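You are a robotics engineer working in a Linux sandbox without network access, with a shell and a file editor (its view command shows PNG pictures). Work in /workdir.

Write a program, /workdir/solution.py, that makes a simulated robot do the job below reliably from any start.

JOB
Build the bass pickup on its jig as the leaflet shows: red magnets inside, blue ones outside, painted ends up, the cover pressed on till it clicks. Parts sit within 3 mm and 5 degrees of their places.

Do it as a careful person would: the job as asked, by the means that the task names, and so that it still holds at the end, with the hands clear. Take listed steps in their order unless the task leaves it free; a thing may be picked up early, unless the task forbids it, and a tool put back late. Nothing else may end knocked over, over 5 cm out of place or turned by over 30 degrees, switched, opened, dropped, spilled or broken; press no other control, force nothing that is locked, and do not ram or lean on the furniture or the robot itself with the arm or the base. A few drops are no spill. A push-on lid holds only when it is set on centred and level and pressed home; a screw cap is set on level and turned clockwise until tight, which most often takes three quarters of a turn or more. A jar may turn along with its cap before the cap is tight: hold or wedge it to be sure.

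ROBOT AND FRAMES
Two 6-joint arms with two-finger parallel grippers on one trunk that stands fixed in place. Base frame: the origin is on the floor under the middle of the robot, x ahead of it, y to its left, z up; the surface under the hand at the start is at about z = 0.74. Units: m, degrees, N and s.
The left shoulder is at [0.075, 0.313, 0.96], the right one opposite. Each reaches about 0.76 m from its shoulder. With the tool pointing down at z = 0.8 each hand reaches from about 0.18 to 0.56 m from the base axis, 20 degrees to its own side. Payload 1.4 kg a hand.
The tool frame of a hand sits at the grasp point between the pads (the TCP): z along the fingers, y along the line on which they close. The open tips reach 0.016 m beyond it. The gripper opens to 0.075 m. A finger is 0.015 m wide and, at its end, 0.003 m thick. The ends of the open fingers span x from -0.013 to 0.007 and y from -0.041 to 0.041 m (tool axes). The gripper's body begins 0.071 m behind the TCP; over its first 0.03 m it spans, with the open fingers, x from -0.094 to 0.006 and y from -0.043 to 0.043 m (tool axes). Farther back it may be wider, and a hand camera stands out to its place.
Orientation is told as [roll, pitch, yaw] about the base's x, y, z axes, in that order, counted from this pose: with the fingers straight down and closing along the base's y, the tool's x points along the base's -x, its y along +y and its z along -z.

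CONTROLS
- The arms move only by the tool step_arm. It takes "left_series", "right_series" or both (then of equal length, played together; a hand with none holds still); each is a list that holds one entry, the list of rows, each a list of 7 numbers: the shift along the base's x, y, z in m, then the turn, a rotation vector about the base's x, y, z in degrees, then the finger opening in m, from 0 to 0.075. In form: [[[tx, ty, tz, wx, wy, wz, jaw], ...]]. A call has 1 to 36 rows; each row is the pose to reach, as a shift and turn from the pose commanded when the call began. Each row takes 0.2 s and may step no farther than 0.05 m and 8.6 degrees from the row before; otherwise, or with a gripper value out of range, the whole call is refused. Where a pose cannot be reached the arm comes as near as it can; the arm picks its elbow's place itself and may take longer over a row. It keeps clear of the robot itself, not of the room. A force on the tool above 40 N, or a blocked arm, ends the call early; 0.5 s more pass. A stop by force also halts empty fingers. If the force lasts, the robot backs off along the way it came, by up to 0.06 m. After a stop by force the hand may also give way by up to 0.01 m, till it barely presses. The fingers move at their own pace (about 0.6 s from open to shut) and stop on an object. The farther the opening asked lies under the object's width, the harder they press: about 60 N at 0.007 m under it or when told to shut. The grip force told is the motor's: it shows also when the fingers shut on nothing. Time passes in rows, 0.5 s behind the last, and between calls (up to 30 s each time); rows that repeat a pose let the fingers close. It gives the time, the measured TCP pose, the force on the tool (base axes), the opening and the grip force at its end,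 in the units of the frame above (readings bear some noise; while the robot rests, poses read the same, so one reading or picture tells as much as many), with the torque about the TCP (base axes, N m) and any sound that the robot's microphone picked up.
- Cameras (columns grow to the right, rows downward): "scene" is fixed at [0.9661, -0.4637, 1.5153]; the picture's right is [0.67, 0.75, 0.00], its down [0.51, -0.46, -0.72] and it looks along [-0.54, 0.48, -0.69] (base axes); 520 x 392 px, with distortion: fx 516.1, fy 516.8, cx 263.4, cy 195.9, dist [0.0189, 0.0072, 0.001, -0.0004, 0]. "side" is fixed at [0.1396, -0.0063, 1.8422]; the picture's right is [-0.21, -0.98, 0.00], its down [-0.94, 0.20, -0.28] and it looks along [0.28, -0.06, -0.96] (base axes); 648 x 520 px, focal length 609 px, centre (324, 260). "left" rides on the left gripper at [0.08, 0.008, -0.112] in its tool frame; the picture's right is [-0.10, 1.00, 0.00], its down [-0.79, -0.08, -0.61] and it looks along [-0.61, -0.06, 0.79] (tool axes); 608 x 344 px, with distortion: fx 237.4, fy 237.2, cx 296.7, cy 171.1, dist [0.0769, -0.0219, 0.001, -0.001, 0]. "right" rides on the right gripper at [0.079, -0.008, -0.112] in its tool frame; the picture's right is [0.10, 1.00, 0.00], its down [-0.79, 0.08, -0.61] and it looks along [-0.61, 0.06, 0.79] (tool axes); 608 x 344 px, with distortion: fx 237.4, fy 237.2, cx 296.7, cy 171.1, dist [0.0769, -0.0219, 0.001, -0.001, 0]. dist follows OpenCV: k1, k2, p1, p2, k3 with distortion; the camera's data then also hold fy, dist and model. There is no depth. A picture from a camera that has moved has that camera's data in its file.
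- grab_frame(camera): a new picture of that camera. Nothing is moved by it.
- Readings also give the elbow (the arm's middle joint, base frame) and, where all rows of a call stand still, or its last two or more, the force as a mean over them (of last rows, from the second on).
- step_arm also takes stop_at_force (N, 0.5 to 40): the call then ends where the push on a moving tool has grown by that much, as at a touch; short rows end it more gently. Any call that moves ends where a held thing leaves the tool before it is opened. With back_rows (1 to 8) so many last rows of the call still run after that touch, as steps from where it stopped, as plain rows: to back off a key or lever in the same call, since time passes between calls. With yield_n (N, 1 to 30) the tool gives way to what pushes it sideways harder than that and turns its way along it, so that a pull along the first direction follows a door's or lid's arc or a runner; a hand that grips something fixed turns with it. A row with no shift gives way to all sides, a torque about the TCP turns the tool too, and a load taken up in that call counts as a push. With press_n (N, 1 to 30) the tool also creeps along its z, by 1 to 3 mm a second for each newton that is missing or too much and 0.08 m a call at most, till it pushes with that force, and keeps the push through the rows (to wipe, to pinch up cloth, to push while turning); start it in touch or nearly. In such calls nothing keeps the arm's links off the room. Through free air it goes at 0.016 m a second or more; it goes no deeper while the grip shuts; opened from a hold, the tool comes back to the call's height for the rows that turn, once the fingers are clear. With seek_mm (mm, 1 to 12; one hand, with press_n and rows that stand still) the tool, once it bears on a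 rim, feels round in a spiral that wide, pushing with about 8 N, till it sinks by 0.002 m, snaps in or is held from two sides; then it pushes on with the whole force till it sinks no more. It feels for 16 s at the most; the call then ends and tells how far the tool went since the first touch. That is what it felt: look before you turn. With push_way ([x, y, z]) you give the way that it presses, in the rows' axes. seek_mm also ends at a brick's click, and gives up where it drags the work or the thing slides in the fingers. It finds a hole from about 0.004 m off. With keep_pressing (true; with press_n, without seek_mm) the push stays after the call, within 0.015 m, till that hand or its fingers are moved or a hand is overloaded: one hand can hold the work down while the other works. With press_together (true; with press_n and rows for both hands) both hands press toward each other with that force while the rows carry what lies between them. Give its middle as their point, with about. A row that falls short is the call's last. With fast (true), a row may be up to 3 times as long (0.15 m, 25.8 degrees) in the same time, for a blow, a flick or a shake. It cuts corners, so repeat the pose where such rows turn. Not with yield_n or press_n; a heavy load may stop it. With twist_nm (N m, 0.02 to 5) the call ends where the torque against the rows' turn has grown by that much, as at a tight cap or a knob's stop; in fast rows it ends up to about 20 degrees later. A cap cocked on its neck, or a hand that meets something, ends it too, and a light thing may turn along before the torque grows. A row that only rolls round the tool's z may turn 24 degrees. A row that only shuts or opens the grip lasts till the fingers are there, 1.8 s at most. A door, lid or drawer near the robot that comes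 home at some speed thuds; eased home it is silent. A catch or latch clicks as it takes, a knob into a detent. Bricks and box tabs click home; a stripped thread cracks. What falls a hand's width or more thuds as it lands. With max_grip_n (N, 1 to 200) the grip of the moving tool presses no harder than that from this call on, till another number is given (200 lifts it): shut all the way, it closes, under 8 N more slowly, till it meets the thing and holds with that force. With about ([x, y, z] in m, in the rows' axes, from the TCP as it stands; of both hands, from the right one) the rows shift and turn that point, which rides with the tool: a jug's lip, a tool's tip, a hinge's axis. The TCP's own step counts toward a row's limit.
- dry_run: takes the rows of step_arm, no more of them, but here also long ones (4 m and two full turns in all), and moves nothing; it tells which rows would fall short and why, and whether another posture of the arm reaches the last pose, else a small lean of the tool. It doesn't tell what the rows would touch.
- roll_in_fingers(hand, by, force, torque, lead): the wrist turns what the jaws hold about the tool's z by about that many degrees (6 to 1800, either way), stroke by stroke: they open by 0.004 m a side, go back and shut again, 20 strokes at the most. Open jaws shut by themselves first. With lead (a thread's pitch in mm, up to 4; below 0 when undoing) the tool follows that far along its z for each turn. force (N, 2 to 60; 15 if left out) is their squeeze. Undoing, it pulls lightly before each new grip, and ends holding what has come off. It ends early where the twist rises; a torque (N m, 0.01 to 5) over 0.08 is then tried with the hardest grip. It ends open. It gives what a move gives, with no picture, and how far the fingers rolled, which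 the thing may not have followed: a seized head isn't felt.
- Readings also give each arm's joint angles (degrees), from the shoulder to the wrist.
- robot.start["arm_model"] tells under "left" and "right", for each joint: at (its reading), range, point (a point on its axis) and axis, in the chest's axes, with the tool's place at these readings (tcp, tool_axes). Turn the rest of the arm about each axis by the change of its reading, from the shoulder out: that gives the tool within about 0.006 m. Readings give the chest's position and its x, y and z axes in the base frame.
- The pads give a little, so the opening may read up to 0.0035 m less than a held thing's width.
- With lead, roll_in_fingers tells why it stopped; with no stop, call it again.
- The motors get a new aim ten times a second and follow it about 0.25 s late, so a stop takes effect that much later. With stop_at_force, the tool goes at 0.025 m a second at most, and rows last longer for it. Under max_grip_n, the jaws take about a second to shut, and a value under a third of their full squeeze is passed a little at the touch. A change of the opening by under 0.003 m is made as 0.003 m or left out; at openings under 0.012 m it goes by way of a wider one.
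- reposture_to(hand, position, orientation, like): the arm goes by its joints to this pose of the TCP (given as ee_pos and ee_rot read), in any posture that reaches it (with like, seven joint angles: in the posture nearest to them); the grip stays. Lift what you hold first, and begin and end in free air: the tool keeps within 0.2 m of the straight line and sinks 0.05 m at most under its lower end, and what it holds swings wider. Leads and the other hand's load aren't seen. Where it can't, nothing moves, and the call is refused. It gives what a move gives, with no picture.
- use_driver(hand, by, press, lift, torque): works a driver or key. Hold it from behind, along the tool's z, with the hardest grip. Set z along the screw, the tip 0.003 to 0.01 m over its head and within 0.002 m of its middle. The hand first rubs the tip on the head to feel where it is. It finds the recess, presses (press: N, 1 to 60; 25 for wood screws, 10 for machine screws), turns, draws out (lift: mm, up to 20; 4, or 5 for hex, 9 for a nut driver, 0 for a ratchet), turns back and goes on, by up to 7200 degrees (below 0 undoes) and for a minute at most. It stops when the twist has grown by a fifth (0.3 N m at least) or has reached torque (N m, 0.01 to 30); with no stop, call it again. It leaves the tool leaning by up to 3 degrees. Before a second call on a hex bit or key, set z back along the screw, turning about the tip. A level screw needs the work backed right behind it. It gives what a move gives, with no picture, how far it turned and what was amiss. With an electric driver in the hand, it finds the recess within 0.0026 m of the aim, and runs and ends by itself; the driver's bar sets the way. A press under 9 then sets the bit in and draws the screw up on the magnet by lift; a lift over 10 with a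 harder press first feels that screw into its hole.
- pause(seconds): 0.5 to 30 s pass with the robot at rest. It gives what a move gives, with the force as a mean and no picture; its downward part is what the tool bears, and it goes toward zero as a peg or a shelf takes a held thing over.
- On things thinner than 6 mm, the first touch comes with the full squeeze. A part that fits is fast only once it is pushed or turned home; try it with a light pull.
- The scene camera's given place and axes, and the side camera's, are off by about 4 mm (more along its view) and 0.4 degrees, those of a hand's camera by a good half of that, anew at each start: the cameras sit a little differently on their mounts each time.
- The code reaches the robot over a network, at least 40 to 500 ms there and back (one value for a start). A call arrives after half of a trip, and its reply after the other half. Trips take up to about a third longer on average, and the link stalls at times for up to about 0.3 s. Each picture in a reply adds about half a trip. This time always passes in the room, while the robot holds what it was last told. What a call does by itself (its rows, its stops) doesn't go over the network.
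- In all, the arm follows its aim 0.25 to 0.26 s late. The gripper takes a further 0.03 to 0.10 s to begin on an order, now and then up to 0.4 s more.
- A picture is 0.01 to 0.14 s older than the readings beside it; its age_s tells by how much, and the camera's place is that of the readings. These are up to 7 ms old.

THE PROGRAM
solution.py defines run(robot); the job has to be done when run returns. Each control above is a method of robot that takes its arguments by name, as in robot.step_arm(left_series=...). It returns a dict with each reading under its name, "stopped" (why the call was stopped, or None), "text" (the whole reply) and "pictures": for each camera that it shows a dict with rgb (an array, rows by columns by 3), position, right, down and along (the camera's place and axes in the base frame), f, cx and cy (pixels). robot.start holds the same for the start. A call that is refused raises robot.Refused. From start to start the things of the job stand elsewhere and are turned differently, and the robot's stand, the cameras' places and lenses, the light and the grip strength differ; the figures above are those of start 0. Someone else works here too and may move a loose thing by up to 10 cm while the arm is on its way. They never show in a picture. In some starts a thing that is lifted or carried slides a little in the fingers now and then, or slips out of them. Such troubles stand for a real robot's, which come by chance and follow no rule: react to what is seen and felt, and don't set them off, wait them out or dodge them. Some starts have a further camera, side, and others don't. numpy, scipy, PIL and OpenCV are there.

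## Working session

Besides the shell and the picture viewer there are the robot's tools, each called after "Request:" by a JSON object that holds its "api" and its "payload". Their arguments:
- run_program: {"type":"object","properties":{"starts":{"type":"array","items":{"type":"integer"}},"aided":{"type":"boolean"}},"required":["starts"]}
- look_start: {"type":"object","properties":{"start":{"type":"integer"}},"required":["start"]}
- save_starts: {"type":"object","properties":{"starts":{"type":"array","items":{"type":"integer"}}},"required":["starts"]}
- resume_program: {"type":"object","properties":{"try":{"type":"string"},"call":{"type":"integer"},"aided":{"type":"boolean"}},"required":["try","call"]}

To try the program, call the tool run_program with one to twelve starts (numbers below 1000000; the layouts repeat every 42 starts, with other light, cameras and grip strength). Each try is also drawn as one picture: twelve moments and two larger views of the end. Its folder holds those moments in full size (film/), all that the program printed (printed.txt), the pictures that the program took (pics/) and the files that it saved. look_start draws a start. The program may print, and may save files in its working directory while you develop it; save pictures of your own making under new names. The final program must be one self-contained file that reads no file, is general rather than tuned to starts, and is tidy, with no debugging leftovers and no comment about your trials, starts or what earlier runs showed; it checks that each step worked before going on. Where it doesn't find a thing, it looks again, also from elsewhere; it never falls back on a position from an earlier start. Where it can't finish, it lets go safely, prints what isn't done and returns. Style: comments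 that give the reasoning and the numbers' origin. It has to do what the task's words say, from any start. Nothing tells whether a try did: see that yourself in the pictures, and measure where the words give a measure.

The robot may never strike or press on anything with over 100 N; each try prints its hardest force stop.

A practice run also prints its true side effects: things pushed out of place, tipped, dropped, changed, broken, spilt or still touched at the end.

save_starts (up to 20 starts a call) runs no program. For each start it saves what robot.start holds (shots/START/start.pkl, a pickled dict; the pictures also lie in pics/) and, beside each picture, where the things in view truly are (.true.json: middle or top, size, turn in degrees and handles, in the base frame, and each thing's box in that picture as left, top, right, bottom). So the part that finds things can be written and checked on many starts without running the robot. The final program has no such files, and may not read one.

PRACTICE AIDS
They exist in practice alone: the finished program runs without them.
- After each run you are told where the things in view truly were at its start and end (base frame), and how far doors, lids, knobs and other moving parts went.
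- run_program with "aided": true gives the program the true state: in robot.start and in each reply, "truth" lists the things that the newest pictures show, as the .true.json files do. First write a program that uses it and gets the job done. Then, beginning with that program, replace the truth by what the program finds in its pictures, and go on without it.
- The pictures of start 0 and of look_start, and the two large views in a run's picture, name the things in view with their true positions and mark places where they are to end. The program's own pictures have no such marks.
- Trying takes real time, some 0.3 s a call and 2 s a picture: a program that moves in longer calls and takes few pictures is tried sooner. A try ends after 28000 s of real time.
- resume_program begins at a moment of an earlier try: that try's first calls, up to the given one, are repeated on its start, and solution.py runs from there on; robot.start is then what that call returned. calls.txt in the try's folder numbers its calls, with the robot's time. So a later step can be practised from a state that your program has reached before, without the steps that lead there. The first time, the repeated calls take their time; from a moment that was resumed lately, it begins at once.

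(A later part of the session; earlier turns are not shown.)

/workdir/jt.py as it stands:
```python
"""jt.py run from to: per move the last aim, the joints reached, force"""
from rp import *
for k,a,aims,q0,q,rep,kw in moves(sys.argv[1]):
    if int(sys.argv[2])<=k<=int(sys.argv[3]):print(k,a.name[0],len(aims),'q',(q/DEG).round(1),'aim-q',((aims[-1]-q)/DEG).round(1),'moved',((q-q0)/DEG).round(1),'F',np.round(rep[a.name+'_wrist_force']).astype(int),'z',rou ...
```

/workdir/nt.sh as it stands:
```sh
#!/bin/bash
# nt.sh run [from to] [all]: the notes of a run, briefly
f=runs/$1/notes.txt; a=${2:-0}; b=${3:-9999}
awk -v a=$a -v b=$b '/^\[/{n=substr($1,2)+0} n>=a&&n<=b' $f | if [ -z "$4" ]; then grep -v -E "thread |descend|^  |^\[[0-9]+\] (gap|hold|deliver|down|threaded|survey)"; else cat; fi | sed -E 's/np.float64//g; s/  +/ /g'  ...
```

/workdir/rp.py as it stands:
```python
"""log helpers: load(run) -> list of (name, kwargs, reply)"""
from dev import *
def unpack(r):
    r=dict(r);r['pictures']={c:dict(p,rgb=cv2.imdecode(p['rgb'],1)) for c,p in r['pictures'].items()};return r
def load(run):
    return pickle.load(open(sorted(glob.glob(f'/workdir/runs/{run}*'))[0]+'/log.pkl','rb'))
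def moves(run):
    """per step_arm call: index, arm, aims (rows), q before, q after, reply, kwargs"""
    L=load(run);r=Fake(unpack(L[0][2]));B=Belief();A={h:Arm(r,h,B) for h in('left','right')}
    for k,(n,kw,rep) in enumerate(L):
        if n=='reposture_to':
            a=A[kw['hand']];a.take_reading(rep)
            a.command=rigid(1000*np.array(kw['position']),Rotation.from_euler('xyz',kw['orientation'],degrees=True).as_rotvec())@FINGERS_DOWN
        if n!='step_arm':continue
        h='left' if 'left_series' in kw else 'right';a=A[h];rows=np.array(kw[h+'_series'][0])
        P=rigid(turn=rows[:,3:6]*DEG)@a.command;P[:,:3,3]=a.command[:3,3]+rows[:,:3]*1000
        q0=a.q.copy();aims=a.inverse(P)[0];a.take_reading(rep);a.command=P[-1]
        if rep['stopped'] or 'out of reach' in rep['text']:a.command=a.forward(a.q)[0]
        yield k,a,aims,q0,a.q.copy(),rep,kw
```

```bash
cd /workdir && python3 jt.py 027_start2 303 345 | cut -c1-150; echo; python3 jt.py 027_start22 650 680 | cut -c1-150
```

```text
304 r 21 q [12.  62.2 43.6 73.  91.6  9.1] aim-q [-0.5 -1.8  0.7 -0.6  0.6 -2.2] moved [ -1.8  -5.4   2.1   8.   24.6 -93.5] F [4 1 0] z 832
305 r 22 q [ 10.2  59.9  55.7  68.2 114.  -80.6] aim-q [-0.4  1.1  0.9 -0.8  0.9 -0.6] moved [ -1.8  -2.3  12.1  -4.8  22.4 -89.7] F [-1  1  1] z 833
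307 r 8 q [  9.9  62.7  59.   62.5 114.7 -80.6] aim-q [-0.4  1.4  0.5 -0.4  1.1 -0.8] moved [-0.3  2.8  3.3 -5.7  0.7  0. ] F [0 0 1] z 798
309 r 7 q [ 10.2  65.   59.9  59.6 115.2 -80.8] aim-q [ 0.2  1.2  0.8 -0.7  0.7 -0.6] moved [ 0.3  2.3  0.9 -2.9  0.5 -0.2] F [-1 -1  1] z 776
311 r 4 q [ 10.2  64.9  59.9  59.6 115.2 -80.8] aim-q [ 0.   0.2 -0.1  0.1  0.  -0.1] moved [ 0.  -0.1  0.   0.   0.   0. ] F [0 0 0] z 776
312 r 8 q [ 10.2  61.8  58.9  63.6 115.2 -80.8] aim-q [-0.  -1.8 -0.8  0.7  0.1 -0. ] moved [ 0.  -3.1 -1.   4.   0.   0. ] F [-1  0 -2] z 806
314 r 21 q [11.4 63.  47.8 68.6 90.9 10.8] aim-q [ 0.6  0.8  0.  -0.9 -0.7  2.1] moved [  1.2   1.2 -11.1   5.  -24.3  91.6] F [-4 -1  0] z 808
315 r 21 q [ 12.9  66.4  43.6  64.3  67.9 101.5] aim-q [ 0.4  1.5  0.1 -0.2 -1.   0.5] moved [  1.5   3.4  -4.2  -4.3 -23.   90.7] F [-1 -1  0] z 828
317 r 7 q [ 13.   68.6  43.6  61.8  66.5 101.7] aim-q [ 0.4  1.1  1.8 -1.6 -0.6  0.6] moved [ 0.1  2.2  0.  -2.5 -1.4  0.2] F [-1 -1  1] z 812
319 r 14 q [ 12.9  68.5  43.6  61.4  66.6 101.6] aim-q [ 0.1  0.1 -0.  -0.2  0.1  0.1] moved [-0.1 -0.1  0.  -0.4  0.1 -0.1] F [ 0  0 -1] z 812
321 r 14 q [ 12.9  68.5  43.6  61.3  66.7 101.6] aim-q [ 0.  -0.  -0.  -0.2  0.1  0. ] moved [ 0.   0.   0.  -0.1  0.1  0. ] F [0 0 0] z 812
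323 r 4 q [ 12.9  69.1  43.   61.4  66.1 101.6] aim-q [ 0.   2.3  0.6 -0.1  0.5  0. ] moved [ 0.   0.6 -0.6  0.1 -0.6  0. ] F [-4 -3  4] z 811
325 r 16 q [ 12.8  69.4  42.6  61.9  66.2 101.8] aim-q [ 0.1  2.2  1.   0.5  2.4 -0.2] moved [-0.1  0.3 -0.4  0.5  0.1  0.2] F [ 2 -1  7] z 810
327 r 16 q [ 12.8  69.8  42.1  62.2  65.9 102.2] aim-q [-0.   3.2  1.7  1.   4.5 -0.4] moved [ 0.   0.4 -0.5  0.3 -0.3  0.4] F [-3 -1  8] z 809
329 r 7 q [ 12.7  68.7  41.1  64.4  65.8 102.2] aim-q [ 0.1 -1.7 -1.5  1.   0.  -0. ] moved [-0.1 -1.1 -1.   2.2 -0.1  0. ] F [ 0  1 -1] z 823
330 r 5 q [ 12.9  67.4  42.8  64.1  67.4 101.5] aim-q [ 0.4 -2.2  0.9 -0.7  0.6 -0.5] moved [ 0.2 -1.3  1.7 -0.3  1.6 -0.7] F [ 5  1 -1] z 825
332 r 6 q [ 13.1  68.2  44.4  61.2  66.8 101.7] aim-q [ 0.4  1.2  1.4 -1.4 -0.5  0.6] moved [ 0.2  0.8  1.6 -2.9 -0.6  0.2] F [ 0 -1  1] z 812
334 r 14 q [ 12.9  68.1  44.3  60.9  66.8 101.7] aim-q [ 0.2  0.   0.1 -0.5 -0.1  0. ] moved [-0.2 -0.1 -0.1 -0.3  0.   0. ] F [-2 -1  0] z 813
336 r 14 q [ 12.9  68.1  44.3  60.6  67.1 101.7] aim-q [ 0.  -0.  -0.  -0.2 -0.1 -0. ] moved [ 0.   0.   0.  -0.3  0.3  0. ] F [-2 -1 -1] z 813
338 r 14 q [ 12.9  68.2  43.5  61.   67.1 101.7] aim-q [ 0.  -0.2  0.8 -0.5 -0.1 -0. ] moved [ 0.   0.1 -0.8  0.4  0.   0. ] F [-2 -1 -1] z 816
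340 r 14 q [ 12.9  68.1  43.5  61.2  67.1 101.7] aim-q [ 0.  -0.1 -0.1 -0.1 -0.1 -0. ] moved [ 0.  -0.1  0.   0.2  0.   0. ] F [-2  0  0] z 816
342 r 14 q [ 12.9  68.1  43.4  61.4  67.1 101.7] aim-q [ 0.  -0.   0.  -0.2 -0.1 -0. ] moved [ 0.   0.  -0.1  0.2  0.   0. ] F [-1 -1  0] z 816
344 r 4 q [ 12.9  68.9  43.2  61.4  66.7 101.7] aim-q [ 0.   2.5  0.2  0.   0.3 -0. ] moved [ 0.   0.8 -0.2  0.  -0.4  0. ] F [-2 -2  3] z 811

651 r 16 q [-22.6  -0.5 113.2  67.7  88.3 -23.5] aim-q [-0.4 -0.9  0.9 -0.6 -0.4 -0.3] moved [-30.8 -43.9  47.7  -4.3  -0.3 -31. ] F [2 0 0] z 944
653 l 19 q [ 29.2  28.5  97.9  53.1 111.8 -66.5] aim-q [ 0.3  1.  -1.2 -0.8  1.3 -1.4] moved [ 51.4  29.5 -16.  -13.   19.5 -41.7] F [-2  1  0] z 881
654 l 14 q [ 59.8  45.9  87.9  45.2 124.2 -92.7] aim-q [ 0.4  1.1 -1.  -0.5  0.9 -0.7] moved [ 30.6  17.4 -10.   -7.9  12.4 -26.2] F [0 2 0] z 831
656 l 9 q [ 60.1  50.1  90.1  39.2 123.5 -92.8] aim-q [ 0.4  1.4  0.1 -0.2 -0.8 -0.6] moved [ 0.3  4.2  2.2 -6.  -0.7 -0.1] F [0 0 0] z 792
658 l 7 q [ 60.2  53.2  89.5  36.7 123.6 -92.8] aim-q [ 0.4  1.3 -0.8 -0.7  1.   0. ] moved [ 0.1  3.1 -0.6 -2.5  0.1  0. ] F [0 2 1] z 771
660 l 4 q [ 60.   53.2  89.6  36.7 123.6 -92.8] aim-q [ 0.2  0.1 -0.1  0.   0.   0. ] moved [-0.2  0.   0.1  0.   0.   0. ] F [0 0 0] z 772
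661 l 8 q [ 59.9  49.1  89.3  41.1 123.6 -92.8] aim-q [ 0.1 -1.5 -1.   0.7  0.1 -0. ] moved [-0.1 -4.1 -0.3  4.4  0.   0. ] F [ 0 -1 -2] z 801
663 l 21 q [ 41.7  52.5  71.3  53.4  99.9 -19.3] aim-q [-0.5  1.3 -1.3  0.9 -1.1  1.8] moved [-18.2   3.4 -18.   12.3 -23.7  73.5] F [-3  2  0] z 797
664 l 19 q [22.7 61.6 54.2 58.9 75.3 57.9] aim-q [-0.3  1.1 -0.9  0.7 -1.1  1.4] moved [-19.    9.1 -17.1   5.5 -24.6  77.2] F [-4  2  1] z 807
665 l 14 q [ 12.2  66.7  46.4  60.   61.7 101.9] aim-q [-0.3  1.7  0.2 -0.5 -1.3  0.4] moved [-10.5   5.1  -7.8   1.1 -13.6  44. ] F [0 0 1] z 826
667 l 7 q [ 12.6  69.2  46.5  57.5  61.9 101.9] aim-q [ 0.2  1.   1.7 -1.6  0.6  0. ] moved [ 0.4  2.5  0.1 -2.5  0.2  0. ] F [1 1 1] z 804
669 l 14 q [ 12.5  69.1  46.5  57.3  62.  101.9] aim-q [  0.1  32.  -65.5  33.1  -0.6  -0. ] moved [-0.1 -0.1  0.  -0.2  0.1  0. ] F [ 1 -1  1] z 804
671 l 14 q [ 12.5  69.1  46.9  56.7  62.  101.9] aim-q [ -0.   31.9 -65.9  33.6  -0.7  -0. ] moved [ 0.   0.   0.4 -0.6  0.   0. ] F [ 0  0 -1] z 802
673 l 4 q [ 12.5  69.8  46.9  56.8  61.9 101.9] aim-q [ -0.   34.  -66.3  33.9  -0.   -0. ] moved [ 0.   0.7  0.   0.1 -0.1  0. ] F [0 0 1] z 796
675 l 16 q [ 12.4  70.2  46.8  56.7  62.  102. ] aim-q [ 0.1  2.1  0.7  0.5  2.  -0.1] moved [-0.1  0.4 -0.1 -0.1  0.1  0.1] F [-4  0  3] z 793
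677 l 6 q [ 12.1  69.9  47.5  55.6  60.7 101.5] aim-q [ -0.1  33.3 -69.2  34.6  -0.6  -0.2] moved [-0.3 -0.3  0.7 -1.1 -1.3 -0.5] F [ 3 -1  0] z 796
679 l 5 q [ 12.2  69.8  48.4  54.9  60.7 101.6] aim-q [-0.1  2.9 -0.1  1.5  3.  -0. ] moved [ 0.1 -0.1  0.9 -0.7  0.   0.1] F [-2  1  5] z 793
```

```bash
cd /workdir && ./nt.sh 027_start2 140 304 a | grep -v "thread \|deliver\|missed" | cut -c1-115; echo; ./nt.sh 027_start11 184 223 a | grep -v "thread " | cut -c1-115;  echo; ./nt.sh 027_start3 100 157 a | grep -v "thread " | cut -c1-115; grep -h "left .* magnet\|pressed" runs/027_*/notes.txt | grep -v "\[.*\[" | awk '{printf "%s/%s ", $(NF-2), $(NF-1)}'
```

```text
[140] down 0.28 1.24 0.01
[144] left coil 0.45 0.21 0.01
[144] route blue magnet right c1.1 lean24 x-2 z12.9 yaw60
[151] descend blue magnet [-1.62 -0.87 -3.09] 0.95
[155] descend blue magnet [1.20 0.32 1.03] -0.88
[156] gap 10.40
[158] hold [-0.04 0.04 -0.11 -0.06 0.87 -0.00]
[169] threaded
[171] down 0.89 1.88 0.01
[175] left blue magnet 0.79 4.04 0.02
[175] press right 20.00 1.72
[181] descend blue magnet [-0.31 -0.72 -1.40] -0.36
[182] pushed 4 [-2.3, -1.2, 5.0] ((0.0), (37.30651841520614)) [-0.52 -2.57 20.25]
[183] pushed 8 [-1.9, -1.9, 10.3] ((0.0), (61.17389944468384)) [ 0.41 -2.36 19.30]
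[188] pressed 1.52 4.51 0.04
[188] route blue magnet right c1.1 lean24 x-2 z12.9 yaw-89
[194] descend blue magnet [0.53 0.27 1.89] 0.63
[198] descend blue magnet [-0.32 0.25 -0.23] -0.32
[199] gap 10.40
[201] hold [-0.35 -0.11 -0.09 0.23 0.57 -0.00]
[284] threaded
[286] down 0.94 4.82 0.01
[290] left blue magnet 0.79 6.02 0.02
[290] press right 24.00 2.22
[296] descend blue magnet [ 0.81 0.51 -1.41] 0.80
[297] pushed 4 [-2.7, -0.4, 4.0] ((0.0), (39.43937856845006)) [-0.89 -2.65 19.98]
[298] pushed 8 [-1.3, -0.3, 10.3] ((0.0), (63.2661905227548)) [-1.12 -2.28 18.93]
[303] pressed 1.99 11.52 0.03
[303] route blue magnet right c1.2 lean24 x-2 z12.9 yaw90

[184] left coil 1.89 0.04 0.02
[184] route red magnet right c2.0 lean24 x-2 z15.9 yaw89
[190] descend red magnet [ 0.25 0.19 -1.29] -0.24
[191] gap 10.60
[193] hold [ 0.28 0.07 0.07 -0.02 0.08 -0.00]
[193] deliver 1.18 5.50
[205] threaded
[209] left red magnet 1.01 6.44 0.03
[209] press right 32.00 4.55
[215] descend red magnet [ 0.49 0.56 -1.73] -0.76
[216] pushed 4 [-2.8, -2.3, 5.3] ((0.0), (41.80241891024195)) [-1.33 -0.56 22.74]
[217] pushed 8 [-3.2, -1.7, 8.2] ((0.0), (69.3555885496066)) [-1.15 -0.45 20.80]
[222] pressed 1.49 12.07 0.02
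[222] route red magnet right c1.9 lean24 x-2 z15.9 yaw119

[102] threaded
[106] left coil 0.84 -0.90 0.01
[106] route blue magnet right c1.8 lean32 x-2 z13.2 yaw120
[112] descend blue magnet [-1.45 0.95 -1.70] 0.78
[113] gap 10.40
[115] hold [ 0.01 -0.03 -0.10 -0.06 0.80 -0.00]
[115] deliver 1.76 6.50
[139] threaded
[143] left blue magnet 0.47 6.20 0.01
[143] press right 32.00 3.94
[149] descend blue magnet [0.52 0.46 0.36] 0.53
[150] pushed 4 [-3.6, -1.3, 3.7] ((0.0), (41.58413031702231)) [-1.54 4.03 20.93]
[151] pushed 8 [-2.4, -1.1, 9.8] ((0.0), (68.6660804585849)) [-2.82 4.01 19.18]
[156] pressed 0.90 10.72 0.01
[156] route blue magnet right c1.9 lean32 x-2 z13.2 yaw-105
1.01/6.44 1.49/12.07 0.47/-0.31 0.35/2.93 0.11/-0.70 0.44/-0.52 0.79/4.04 1.52/4.51 0.79/6.02 1.99/11.52 0.53/5.91 0.29/2.33 0.27/5.28 0.71/9.08 0.52/4.50 0.39/4.05 0.50/-0.65 0.04/-0.40 0.07/1.61 0.16/0.53 0.07/0.38 0.17/-0.15 0.29/6.37 1.45/6.93 0.31/2.17 0.53/2.97 0.31/0.67 0.38/-0.11 0.25/-0.27 0.21/1.09 0.25/0.49 0.34/-1.63 0.75/-0.23 0.47/6.20 0.90/10.72 0.86/2.30 0.42/4.00 1.02/10.51 0.66/8.47 0.64/8.12 0.17/-0.77 0.30/-0.83 0.25/-0.31 0.14/-1.87 0.25/1.65 0.25/0.36 0.13/1.04 0.36/-1.34 0.36/-0.37 0.59/2.12 
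```

```bash
cd /workdir && ./nt.sh 027_start20 475 570 a | cut -c1-125; echo; ./nt.sh 027_start22 1000 1090 a | cut -c1-125
```

```text
[475] down 1.59 7.12 0.00
[479] left blue magnet 0.17 -0.15 0.04
[479] route top plate left c18.7 lean-12 x-10 z-0.4 yaw-1 ->rest [390.00 0.00]
[485] descend top plate [ 1.06 0.38 -0.20] 0.40
[486] gap 29.20
[488] hold [-0.44 -0.04 0.39 0.16 0.05 -0.38]
[488] deliver 3.00 2.50
[492] down [387.11 -3.02 743.41] 1.02
[496] left top plate [387.11 -3.13 740.11]
[496] route top plate left c13.3 lean36 x8 z5.7 yaw-135
[503] descend top plate [-0.07 -0.49 -1.69] 0.31
[504] gap 29.20
[506] hold [-0.67 -0.05 -0.05 -0.04 0.13 0.20]
[506] deliver 1000000.00 3
[506] TROUBLE the top plate lies so in the hand that it can't go to its seat
[508] deliver 0.00 0.50
[509] !! stopped in row 6 (left hand): the held thing left the tool; the commanded pose is now the measured one | []
[509] TROUBLE the top plate slipped out of the fingers
[529] survey 
 jig [578.50 42.10 740.00] -91 0 
 plate board [582.20 257.00 740.00] -91 0 
 magnet board [ 580.30 -173.20 740.00] -91 0 
 baseplate [578.30 42.70 755.50] 89 0 
 coil [578.30 42.70 760.30] 88 1 
 top plate [381.80 -16.60 739.70] 69 1 
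 cover [587.50 184.20 749.30] 179 0 
 blue magnet [579.10 72.00 760.10] -62 1 
 red magnet [579.40 52.30 761.50] -47 1 
 red magnet [578.20 32.70 760.70] -2 1 
 blue magnet [577.70 13.60 761.70] -32 1
[529] route top plate left c13.3 lean36 x8 z5.7 yaw69
[537] descend top plate [-1.14 0.16 -0.32] 1.11
[539] gap 29.20
[541] hold [-1.25 -0.21 -0.33 -0.22 0.28 0.56]
[541] deliver 1000000.00 3
[541] TROUBLE the top plate lies so in the hand that it can't go to its seat
[543] deliver 0.00 0.50
[547] down [389.85 -1.35 742.15] 0.35
[551] left top plate [389.69 -1.18 741.45]
[565] survey 
 jig [578.30 41.90 740.00] -91 0 
 plate board [582.20 256.70 740.00] -91 0 
 magnet board [ 580.00 -173.50 740.00] -91 0 
 baseplate [578.20 42.50 755.50] 89 0 
 coil [578.10 42.50 760.30] 88 1 
 top plate [391.40 -0.70 739.80] 45 0 
 cover [587.40 183.90 749.30] 179 0 
 blue magnet [579.00 71.80 760.10] -62 1 
 red magnet [579.30 52.10 761.50] -47 1 
 red magnet [578.10 32.40 760.70] -2 1 
 blue magnet [577.60 13.40 761.70] -32 1
[565] route top plate left c16.1 lean36 x-2 z5.7 yaw-135

[1001] down 1.22 4.81 0.03
[1005] left top plate 1.09 -1.22 0.06
[1005] route cover left c3.3 lean-32 x-10 z14.0 yaw-2
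[1011] descend cover [-0.25 -0.81 -2.49] -1.39
[1015] descend cover [-0.02 -4.03 0.56] -3.79
[1019] descend cover [ 0.81 -2.48 0.22] -2.33
[1020] gap 36.40
[1022] hold [ 0.72 0.20 -0.04 1.23 0.19 -0.24]
[1022] deliver 6.40 3
[1023] !! stopped in row 7 (left hand): the held thing left the tool; the commanded pose is now the measured one | []
[1023] TROUBLE the cover slipped out of the fingers
[1042] survey 
 jig [569.20 96.10 740.50] -90 0 
 plate board [560.60 312.50 740.00] -92 0 
 magnet board [ 570.60 -118.70 740.00] -90 0 
 baseplate [568.60 95.90 756.10] 90 0 
 coil [568.40 95.90 760.80] 90 1 
 top plate [568.50 95.90 774.80] -90 1 
 blue magnet [568.30 66.50 760.80] 90 1 
 red magnet [568.00 104.80 760.70] -135 1 
 red magnet [568.00 86.00 760.50] 90 1 
 blue magnet [567.70 124.70 760.80] 90 2
[1056] survey 
 jig [569.20 96.10 740.50] -90 0 
 plate board [560.50 312.50 740.00] -92 0 
 magnet board [ 570.60 -118.70 740.00] -90 0 
 baseplate [568.60 95.90 756.10] 90 0 
 coil [568.30 95.90 760.80] 90 1 
 top plate [568.50 95.90 774.80] -90 1 
 blue magnet [568.30 66.50 760.80] 90 1 
 red magnet [568.00 104.80 760.70] -135 1 
 red magnet [568.00 86.00 760.40] 90 1 
 blue magnet [567.70 124.70 760.80] 90 2
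[1074] survey 
 jig [569.20 96.10 740.50] -90 0 
 plate board [560.50 312.40 740.00] -92 0 
 magnet board [ 570.50 -118.70 740.00] -90 0 
 baseplate [568.60 95.90 756.10] 90 0 
 coil [568.30 95.90 760.70] 90 1 
 top plate [568.50 95.80 774.70] -90 1 
 blue magnet [568.30 66.50 760.80] 90 1 
 red magnet [568.00 104.80 760.70] -135 1 
 red magnet [568.00 85.90 760.40] 90 1 
 blue magnet [567.60 124.70 760.80] 90 2
[1074] TROUBLE the cream part is not found
[1088] survey 
 jig [569.20 96.00 740.50] -90 0 
 plate board [560.40 312.50 740.00] -92 0 
 magnet board [ 570.70 -118.70 740.00] -90 0 
 baseplate [568.50 95.80 756.10] 90 0 
 coil [568.30 95.90 760.70] 90 1 
 top plate [568.40 95.80 774.70] -90 1 
 blue magnet [568.20 66.50 760.80] 90 1 
 red magnet [567.90 104.80 760.70] -135 1 
 red magnet [568.00 85.90 760.40] 90 1 
 blue magnet [567.60 124.60 760.70] 90 2
```

View /workdir/runs/027_start22/film.png

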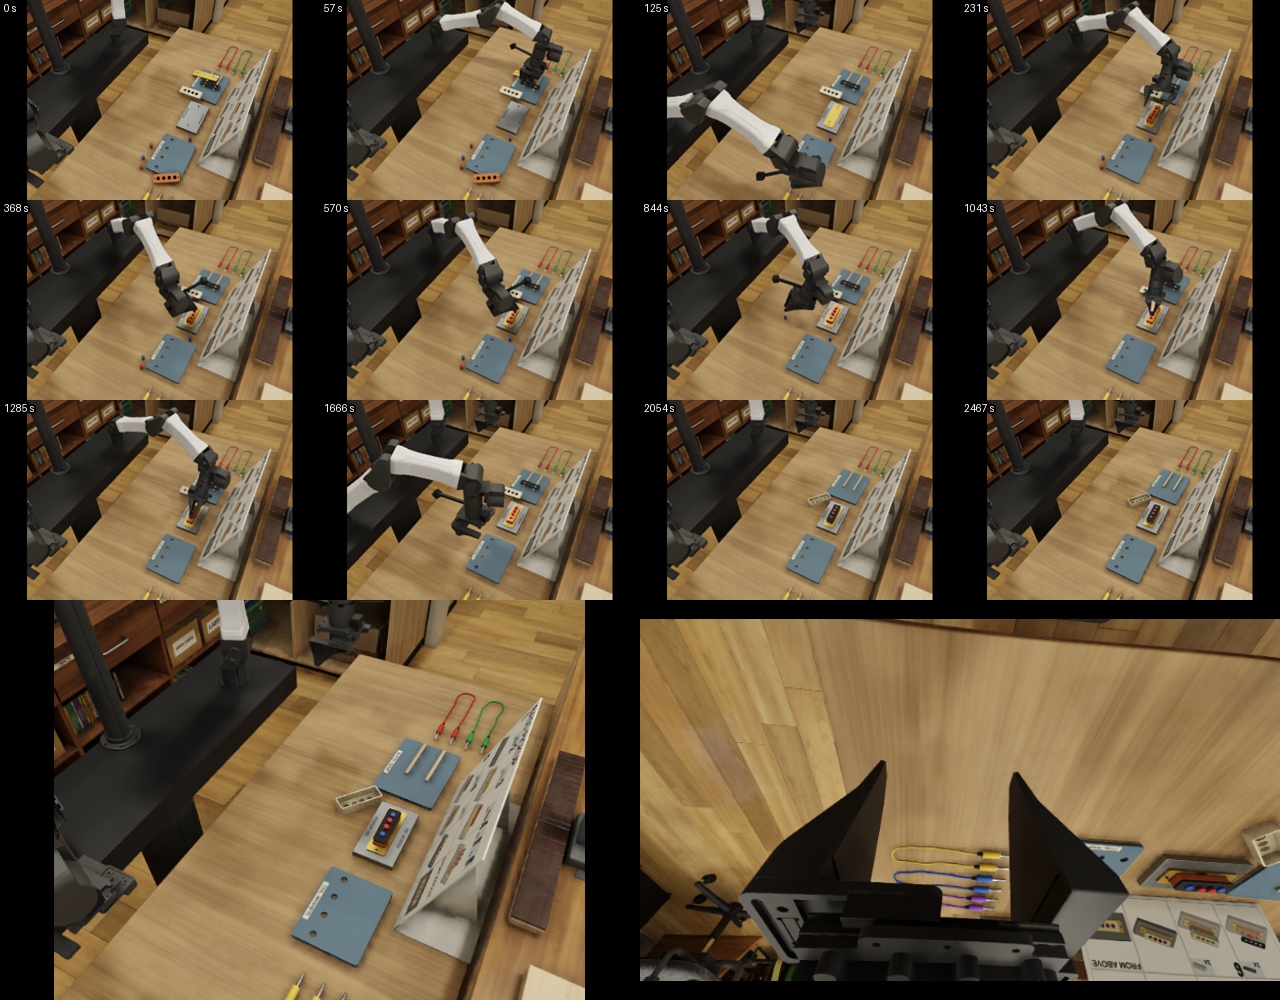

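```bash
cd /workdir && wc -l src/* && cat src/1_base.py
```

```text
  287 src/1_base.py
  281 src/2_view.py
   61 src/2b_belief.py
  305 src/3_arm.py
  196 src/4_world.py
  156 src/5_plan.py
  461 src/6_job.py
 1747 total
"""Builds the bass pickup on its jig: baseplate, coil, magnets, top plate, cover.

The holes leave about 0.3 mm of play and their lead-ins catch about 1 mm, while the arms'
readings are off by degrees and their joints stick and slip. So every part is measured by its
edges in a hand camera, and a held part is steered onto its seat as both are seen in one picture.

Lengths are in mm and angles in radians; they are converted only where the robot is called.
Poses are 4x4 matrices. A "twist" is a small move (shift, turn) in the moved thing's own axes.
"""
import re

import cv2
import numpy as np
from scipy.linalg import block_diag
from scipy.ndimage import gaussian_filter1d
from scipy.spatial.transform import Rotation

DEG = np.pi / 180
TABLE = 740.0                       # height of the table top, from the task
UP = np.array([0.0, 0.0, 1.0])
inv = np.linalg.inv
norm = np.linalg.norm


class Trouble(Exception):
    """A step did not work out; the message says what was noticed."""


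# ---------------------------------------------------------------- geometry

def rigid(shift=(0, 0, 0), turn=(0, 0, 0)):
    """Pose(s) from shift(s) and rotation vector(s)."""
    shift, turn = np.broadcast_arrays(np.asarray(shift, float), np.asarray(turn, float))
    poses = np.tile(np.eye(4), shift.shape[:-1] + (1, 1))
    poses[..., :3, :3] = Rotation.from_rotvec(turn.reshape(-1, 3).copy()).as_matrix().reshape(shift.shape + (3,))
    poses[..., :3, 3] = shift
    return poses


def from_twist(twist):
    return rigid(twist[..., :3], twist[..., 3:])


def turn_of(pose):
    matrix = pose[..., :3, :3]
    return Rotation.from_matrix(matrix.reshape(-1, 3, 3).copy()).as_rotvec().reshape(matrix.shape[:-1])


def to_twist(pose):
    return np.concatenate([pose[..., :3, 3], turn_of(pose)], -1)


def apply(pose, points):
    """The points (n x 3) moved by one pose or by each of many."""
    return np.asarray(points, float) @ np.swapaxes(pose[..., :3, :3], -1, -2) + pose[..., None, :3, 3]


def point(pose, local):
    return pose[..., :3, :3] @ np.asarray(local, float) + pose[..., :3, 3]


def flat(x, y, z, yaw=0.0):
    return rigid((x, y, z), (0, 0, yaw))


def yaw_of(pose):
    return np.arctan2(pose[1, 0], pose[0, 0])


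def tilt_of(pose):
    return np.arccos(np.clip(pose[..., 2, 2], -1, 1))


def lifted(pose, height):
    return rigid((0, 0, height)) @ pose


def drawn_back(tool, distance):
    """The tool's pose(s) as nearly straight up as goes without moving along the closing line."""
    up = UP - tool[..., :3, 1] * tool[..., 2:3, 1]
    return rigid(distance * up / norm(up, axis=-1, keepdims=True)) @ tool


def carried(source, target):
    """The matrix that turns a twist of the source pose into that of a target fixed to it."""
    relative = inv(target) @ source
    turn = relative[:3, :3]
    return np.block([[turn, np.cross(relative[:3, 3], turn.T).T], [np.zeros((3, 3)), turn]])


def spread(*sigmas):
    """Covariance of a twist from three deviations in mm and three in degrees."""
    return np.diag(np.square(np.array(sigmas) * [1, 1, 1, DEG, DEG, DEG]))


FINGERS_DOWN = np.diag([-1.0, 1.0, -1.0, 1.0])      # the tool's axes at zero roll, pitch and yaw


def tool_pose(position, yaw=0.0, lean=0.0):
    """Fingers down, then leant about their closing line (above 0 the camera rises)."""
    return rigid(position, (0, 0, yaw)) @ rigid(turn=(0, lean, 0)) @ FINGERS_DOWN


# ---------------------------------------------------------------- what things look like

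class Shape:
    """A rigid thing as points on its edges. The origin is the middle of its underside, x runs
    along it and z is up. Each point has the edge's direction and the normals of the two faces
    that meet there, which tell from where the edge is seen. skin: points, with normals, that
    have the thing's colour; halo: points just outside its outline, which should not."""

    def __init__(self, size, colour, corner=0.0, kind="plate"):
        self.size, self.colour, self.corner = np.array(size, float), colour, corner
        self.kind = kind            # "plate", or for a magnet "upright" or "lying"
        self.holes, self.posts, self.in_air = [], [], self
        self.swell = 0.15           # pixels by which blur may move the whole outline in or out
        self.edges, self.skin, self.halo = np.zeros((0, 17)), np.zeros((0, 6)), np.zeros((0, 6))

    def add_edge(self, points, along, face_a, face_b, crease=True, depth=0.0):
        """crease: shows also where both faces are in sight. depth: height of the wall under
        (or, below 0, over) the edge, whose other rim blurs into it when seen from above."""
        columns = [np.broadcast_to(c, points.shape) for c in (points, along, face_a, face_b, -depth * UP)]
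        extra = np.tile([float(crease), float(depth < 0)], (len(points), 1))
        self.edges = np.vstack([self.edges, np.hstack(columns + [extra])])

    def add_rim(self, points, normals, height, depth, crease, foot_shows):
        along = np.cross(UP, normals)
        self.add_edge(points + height * UP, along, UP, normals, crease, depth)
        if foot_shows:
            self.add_edge(points, along, -UP, normals, False, -depth)

    def corners(self, margin=0.0):
        half = self.size[:2] / 2 + margin
        return np.array([(a * half[0], b * half[1], z) for a in (-1, 1) for b in (-1, 1) for z in (0, self.size[2])])


def ring(count):
    angles = (np.arange(count) + 0.5) * 2 * np.pi / count
    return np.c_[np.cos(angles), np.sin(angles), np.zeros(count)]


def rectangle(length, width, corner, pitch):
    """Points round a rectangle with round corners, and the outward normal at each."""
    inner = np.array([length / 2 - corner, width / 2 - corner, 0])
    normals = [ring(12)] if corner else []
    points = [np.sign(n) * inner + n * corner for n in normals]
    for axis in (0, 1):
        count = max(int(2 * inner[1 - axis] / pitch), min(7, int(inner[1 - axis])))
        run = np.outer((np.arange(count) + 0.5) / count * 2 - 1, np.eye(3)[1 - axis] * inner[1 - axis])
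        for outward in (np.eye(3)[axis], -np.eye(3)[axis]):
            points.append(run + outward * (inner[axis] + corner))
            normals.append(np.tile(outward, (count, 1)))
    return np.vstack(points), np.vstack(normals)


def slab(size, corner, colour, holes=(), posts=(), shaded=True):
    """A plate with round corners, holes (x, y, radius) and posts on its top (x, y, length,
    width, height). shaded: its walls look unlike its top."""
    shape = Shape(size, colour, corner)
    shape.holes, shape.posts = holes, posts
    length, width, height = size
    points, normals = rectangle(length, width, corner, length / 36)
    shape.halo = np.vstack([np.c_[points + margin * normals + z * UP, way * normals][start::4]
                            for margin, start in ((3, 0), (9, 2)) for z, way in ((0, 1), (height, -1))])
    shape.add_rim(points, normals, height, shaded * height, shaded, True)
    for x, y, radius in holes:
        outward = ring(14 if radius > 4 else 6)
        shape.add_rim(outward * radius + (x, y, 0), -outward, height, 0, shaded, not shaded)
    for x, y, long, wide, high in posts:
        if wide > 5:                # a pin is too thin for its two sides to be told apart
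            points, normals = rectangle(long, wide, 0, 8)
            shape.add_rim(points + (x, y, 0), normals, height + high, 0, True, False)
    shape.skin = np.array([(x, y, height, *UP) for x in np.linspace(3 - length / 2, length / 2 - 3, 12)
                           for y in np.linspace(3 - width / 2, width / 2 - 3, 4)
                           if all(np.hypot(x - a, y - b) > radius + 1.5 for a, b, radius in holes)])
    return shape


def rod(length, colour, foot_shows=False, sides_show=False):
    """A magnet: 12 mm thick, its painted end 3.2 mm long with a 1.2 mm chamfer."""
    shape = Shape((12, 12, length), colour, 6, "upright")
    shape.swell, out = 0.6, ring(24)
    along, slope = np.cross(UP, out), (out + UP) / np.sqrt(2)
    shape.add_edge(out * 4.8 + length * UP, along, UP, slope, False)
    shape.add_edge(out * 6 + (length - 1.2) * UP, along, slope, out, False)
    shape.add_edge(out * 6 + (length - 3.2) * UP, along, out, out)
    for height in [length - 2.2] + sides_show * list(np.linspace(2, length - 5, 6)):
        shape.add_edge(out * 6 + height * UP, UP, out + 0.13 * along, out - 0.13 * along, False)
    if foot_shows:
        shape.add_edge(out * 5.5, along, -UP, out, False)
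    shape.skin = np.vstack([np.c_[out * 3 + length * UP, out * 0 + UP], np.c_[out * 6 + (length - 1.8) * UP, out]])
    shape.halo = np.vstack([np.c_[out * 8 + (length - 6) * UP, out], np.c_[out * 8 + length * UP, -out]])
    return shape


def upright_rod(length, colour):
    """Upright, the bare steel mirrors the table and gives no edges to trust. In the air its
    foot stands out from what is behind it."""
    shape = rod(length, colour)
    shape.in_air = rod(length, colour, foot_shows=True)
    return shape


def lying_rod(length, colour):
    """On its side, with the painted end toward -x, it mirrors the ceiling and its sides show."""
    shape, pose = rod(length, colour, sides_show=True), rigid((length / 2, 0, 6), (0, -np.pi / 2, 0))
    shape.size, shape.corner, shape.kind = shape.size[::-1], 0.0, "lying"
    for table in (shape.edges[:, :15], shape.skin, shape.halo):
        table[:] = (table.reshape(-1, 3) @ pose[:3, :3].T).reshape(table.shape)
        table[:, :3] += pose[:3, 3]
    return shape


# Sizes are as measured on the parts; the leaflet gives the order and the colours.
BORES = (-29.25, -9.75, 9.75, 29.25)
JIG = slab((159.3, 88.6, 15), 0, "grey", posts=[(x, 0, 4, 4, 12) for x in (-58, 58)])
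BASEPLATE = slab((130.2, 42.2, 5), 5.4, "brass", [(x, 0, 2.25) for x in (-58, 58)], [(x, 0, 3.5, 3.5, 10) for x in (-42, 42)])
COIL = slab((94.6, 29.25, 14), 7.6, "copper", [(x, 0, 6.15) for x in BORES] + [(x, 0, 1.95) for x in (-42, 42)])
TOP_PLATE = slab((96, 30, 4), 6.35, "black", [(x, 0, 6.5) for x in BORES], shaded=False)
COVER = slab((103, 37.1, 21), 5.3, "cream", [(x, 0, 6.75) for x in BORES])
UPRIGHT_MAGNET = {"blue": upright_rod(23, "blue"), "red": upright_rod(26, "red")}
LYING_MAGNET = {"blue": lying_rod(23, "blue"), "red": lying_rod(26, "red")}
PLATE_BOARD = slab((200, 149.5, 10), 6.3, "slate", posts=[(-33, y, 121.6, 7.7, 7) for y in (-19.5, 31.4)])
MAGNET_BOARD = slab((170, 135, 12), 6.7, "slate", [(x, -30, 6.6) for x in (-66, -22, 22, 66)])
MAGNET_HOLE_DEPTH = 7.0
WEIGHT = {"brass": 2.3, "copper": 1.4, "black": 0.15, "cream": 0.25, "red": 0.2, "blue": 0.2}     # N

# Colours as logarithms relative to the table's wood, which takes out each camera's cast and gain.
# The ranges are those measured on the parts, glare included. "Pink" is red + 0.65 blue: the
# wood's grain leaves it unchanged, so it tells pale brass and copper from the table.
COLOURS = {     # red/green, blue/green, pink, green
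    "wood": ((-0.08, 0.13), (-0.16, 0.13), (-0.045, 0.06), (-0.8, 0.25)),
    "grey": ((-0.26, -0.08), (0.2, 0.46), (-0.02, 0.12), (-0.9, 0.6)),
    "paper": ((-0.26, -0.08), (0.16, 0.46), (-0.06, 0.12), (-0.6, 0.8)),
    "slate": ((-0.5, -0.24), (0.3, 0.6), (-0.15, 0.03), (-1.0, 0.2)),
    "brass": ((-0.17, 0.15), (-0.75, 0.19), (-0.45, -0.045), (-0.6, 0.7)),
    "copper": ((-0.1, 0.45), (-0.35, 0.26), (0.07, 0.33), (-0.7, 0.6)),
    "cream": ((-0.22, -0.09), (0.16, 0.33), (-0.05, 0.06), (0.12, 0.8)),
    "black": ((-0.33, 0.0), (0.1, 0.55), (-0.1, 0.2), (-2.5, -0.6)),
    "red": ((0.25, 3.0), (0.05, 0.8), (0.45, 4.0), (-2.5, 0.2)),
    "blue": ((-2.0, -0.25), (0.64, 2.0), (-0.5, 0.5), (-2.0, 0.2)),
}
COLOUR_SOFTNESS = np.float32([0.03, 0.04, 0.02, 0.1])

# One finger in the tool's axes, measured from pictures of it, as cross-sections from the tip
# back: z, x of its back edge, x of its front (camera) edge, thickness.
FINGER = np.array([(16, -9, 6, 2.9), (5, -14, 6, 4.9), (-11.3, -26, 6, 7.85), (-23, -39, 6, 12.7),
                   (-38, -60, 6, 19), (-50, -95, 7, 23.5), (-66, -95, 7, 25)], float)
TIP_CORNERS = np.array([(6.0, 0, 16), (-9, 0, 16)])     # the line on which the fingers end
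FINGERTIP = TIP_CORNERS.mean(0)


def lower_corner(lean):
    return TIP_CORNERS[1 * (lean > 0)]


def finger_section(z, gap, side):
    """The corners of a finger's cross-section: inner back, inner front, outer front, outer back."""
    back, front, thick = (np.interp(-z, -FINGER[:, 0], column) for column in FINGER.T[1:])
    inner, outer = side * gap / 2, side * (gap / 2 + thick)
    return np.array([(back, inner, z), (front, inner, z), (front, outer, z), (back, outer, z)])


def finger_shape(gap):
    """The outline of the open fingers' ends as their own camera sees it. The inner line is that
    of a rounded edge, so it has its own measured points."""
    shape = Shape((0, 0, 0), None)
    facing = np.array([1.0, 0, 0])
    for side in (-1, 1):
        inner = [(np.interp(z, (-18, 0, 3, 12), (-28.7, -17.3, -14.9, -6.7)), side * gap / 2, z) for z in range(10, -13, -2)]
        outer = [finger_section(z, gap, side)[2] for z in range(13, -30, -3)]
        end = [(5.9, side * (gap / 2 + y), 16) for y in np.linspace(1.2, 2, 5)]
        for line in map(np.array, (inner, outer, end)):
            shape.add_edge(line, np.gradient(line, axis=0), facing, -facing)
    return shape


def hand_spheres(gap):
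    """Spheres (middle, radius) that fill the hand, in the tool's axes. The fingers are taken
    as they are; body and camera are larger than measured by a few mm, to keep that far off."""
    spheres = [(x, y, -82, 22) for x in (-77, -45, -12) for y in (-37, 0, 37)]
    spheres += [(45, 0, -110, 22), (97, 8, -113, 28), (97, -8, -113, 28), (-44, 0, -130, 40)]
    for z in (14.5, 10, 5, -1, -8, -17, -28, -40, -52):
        (back, inner, _), _, (front, outer, _), _ = finger_section(z, gap, 1)
        radius = (outer - inner) / 2
        spheres += [(x, side * (inner + radius), z, radius) for x in np.linspace(back + radius, front - radius, 4) for side in (-1, 1)]
    return np.array(spheres)
```

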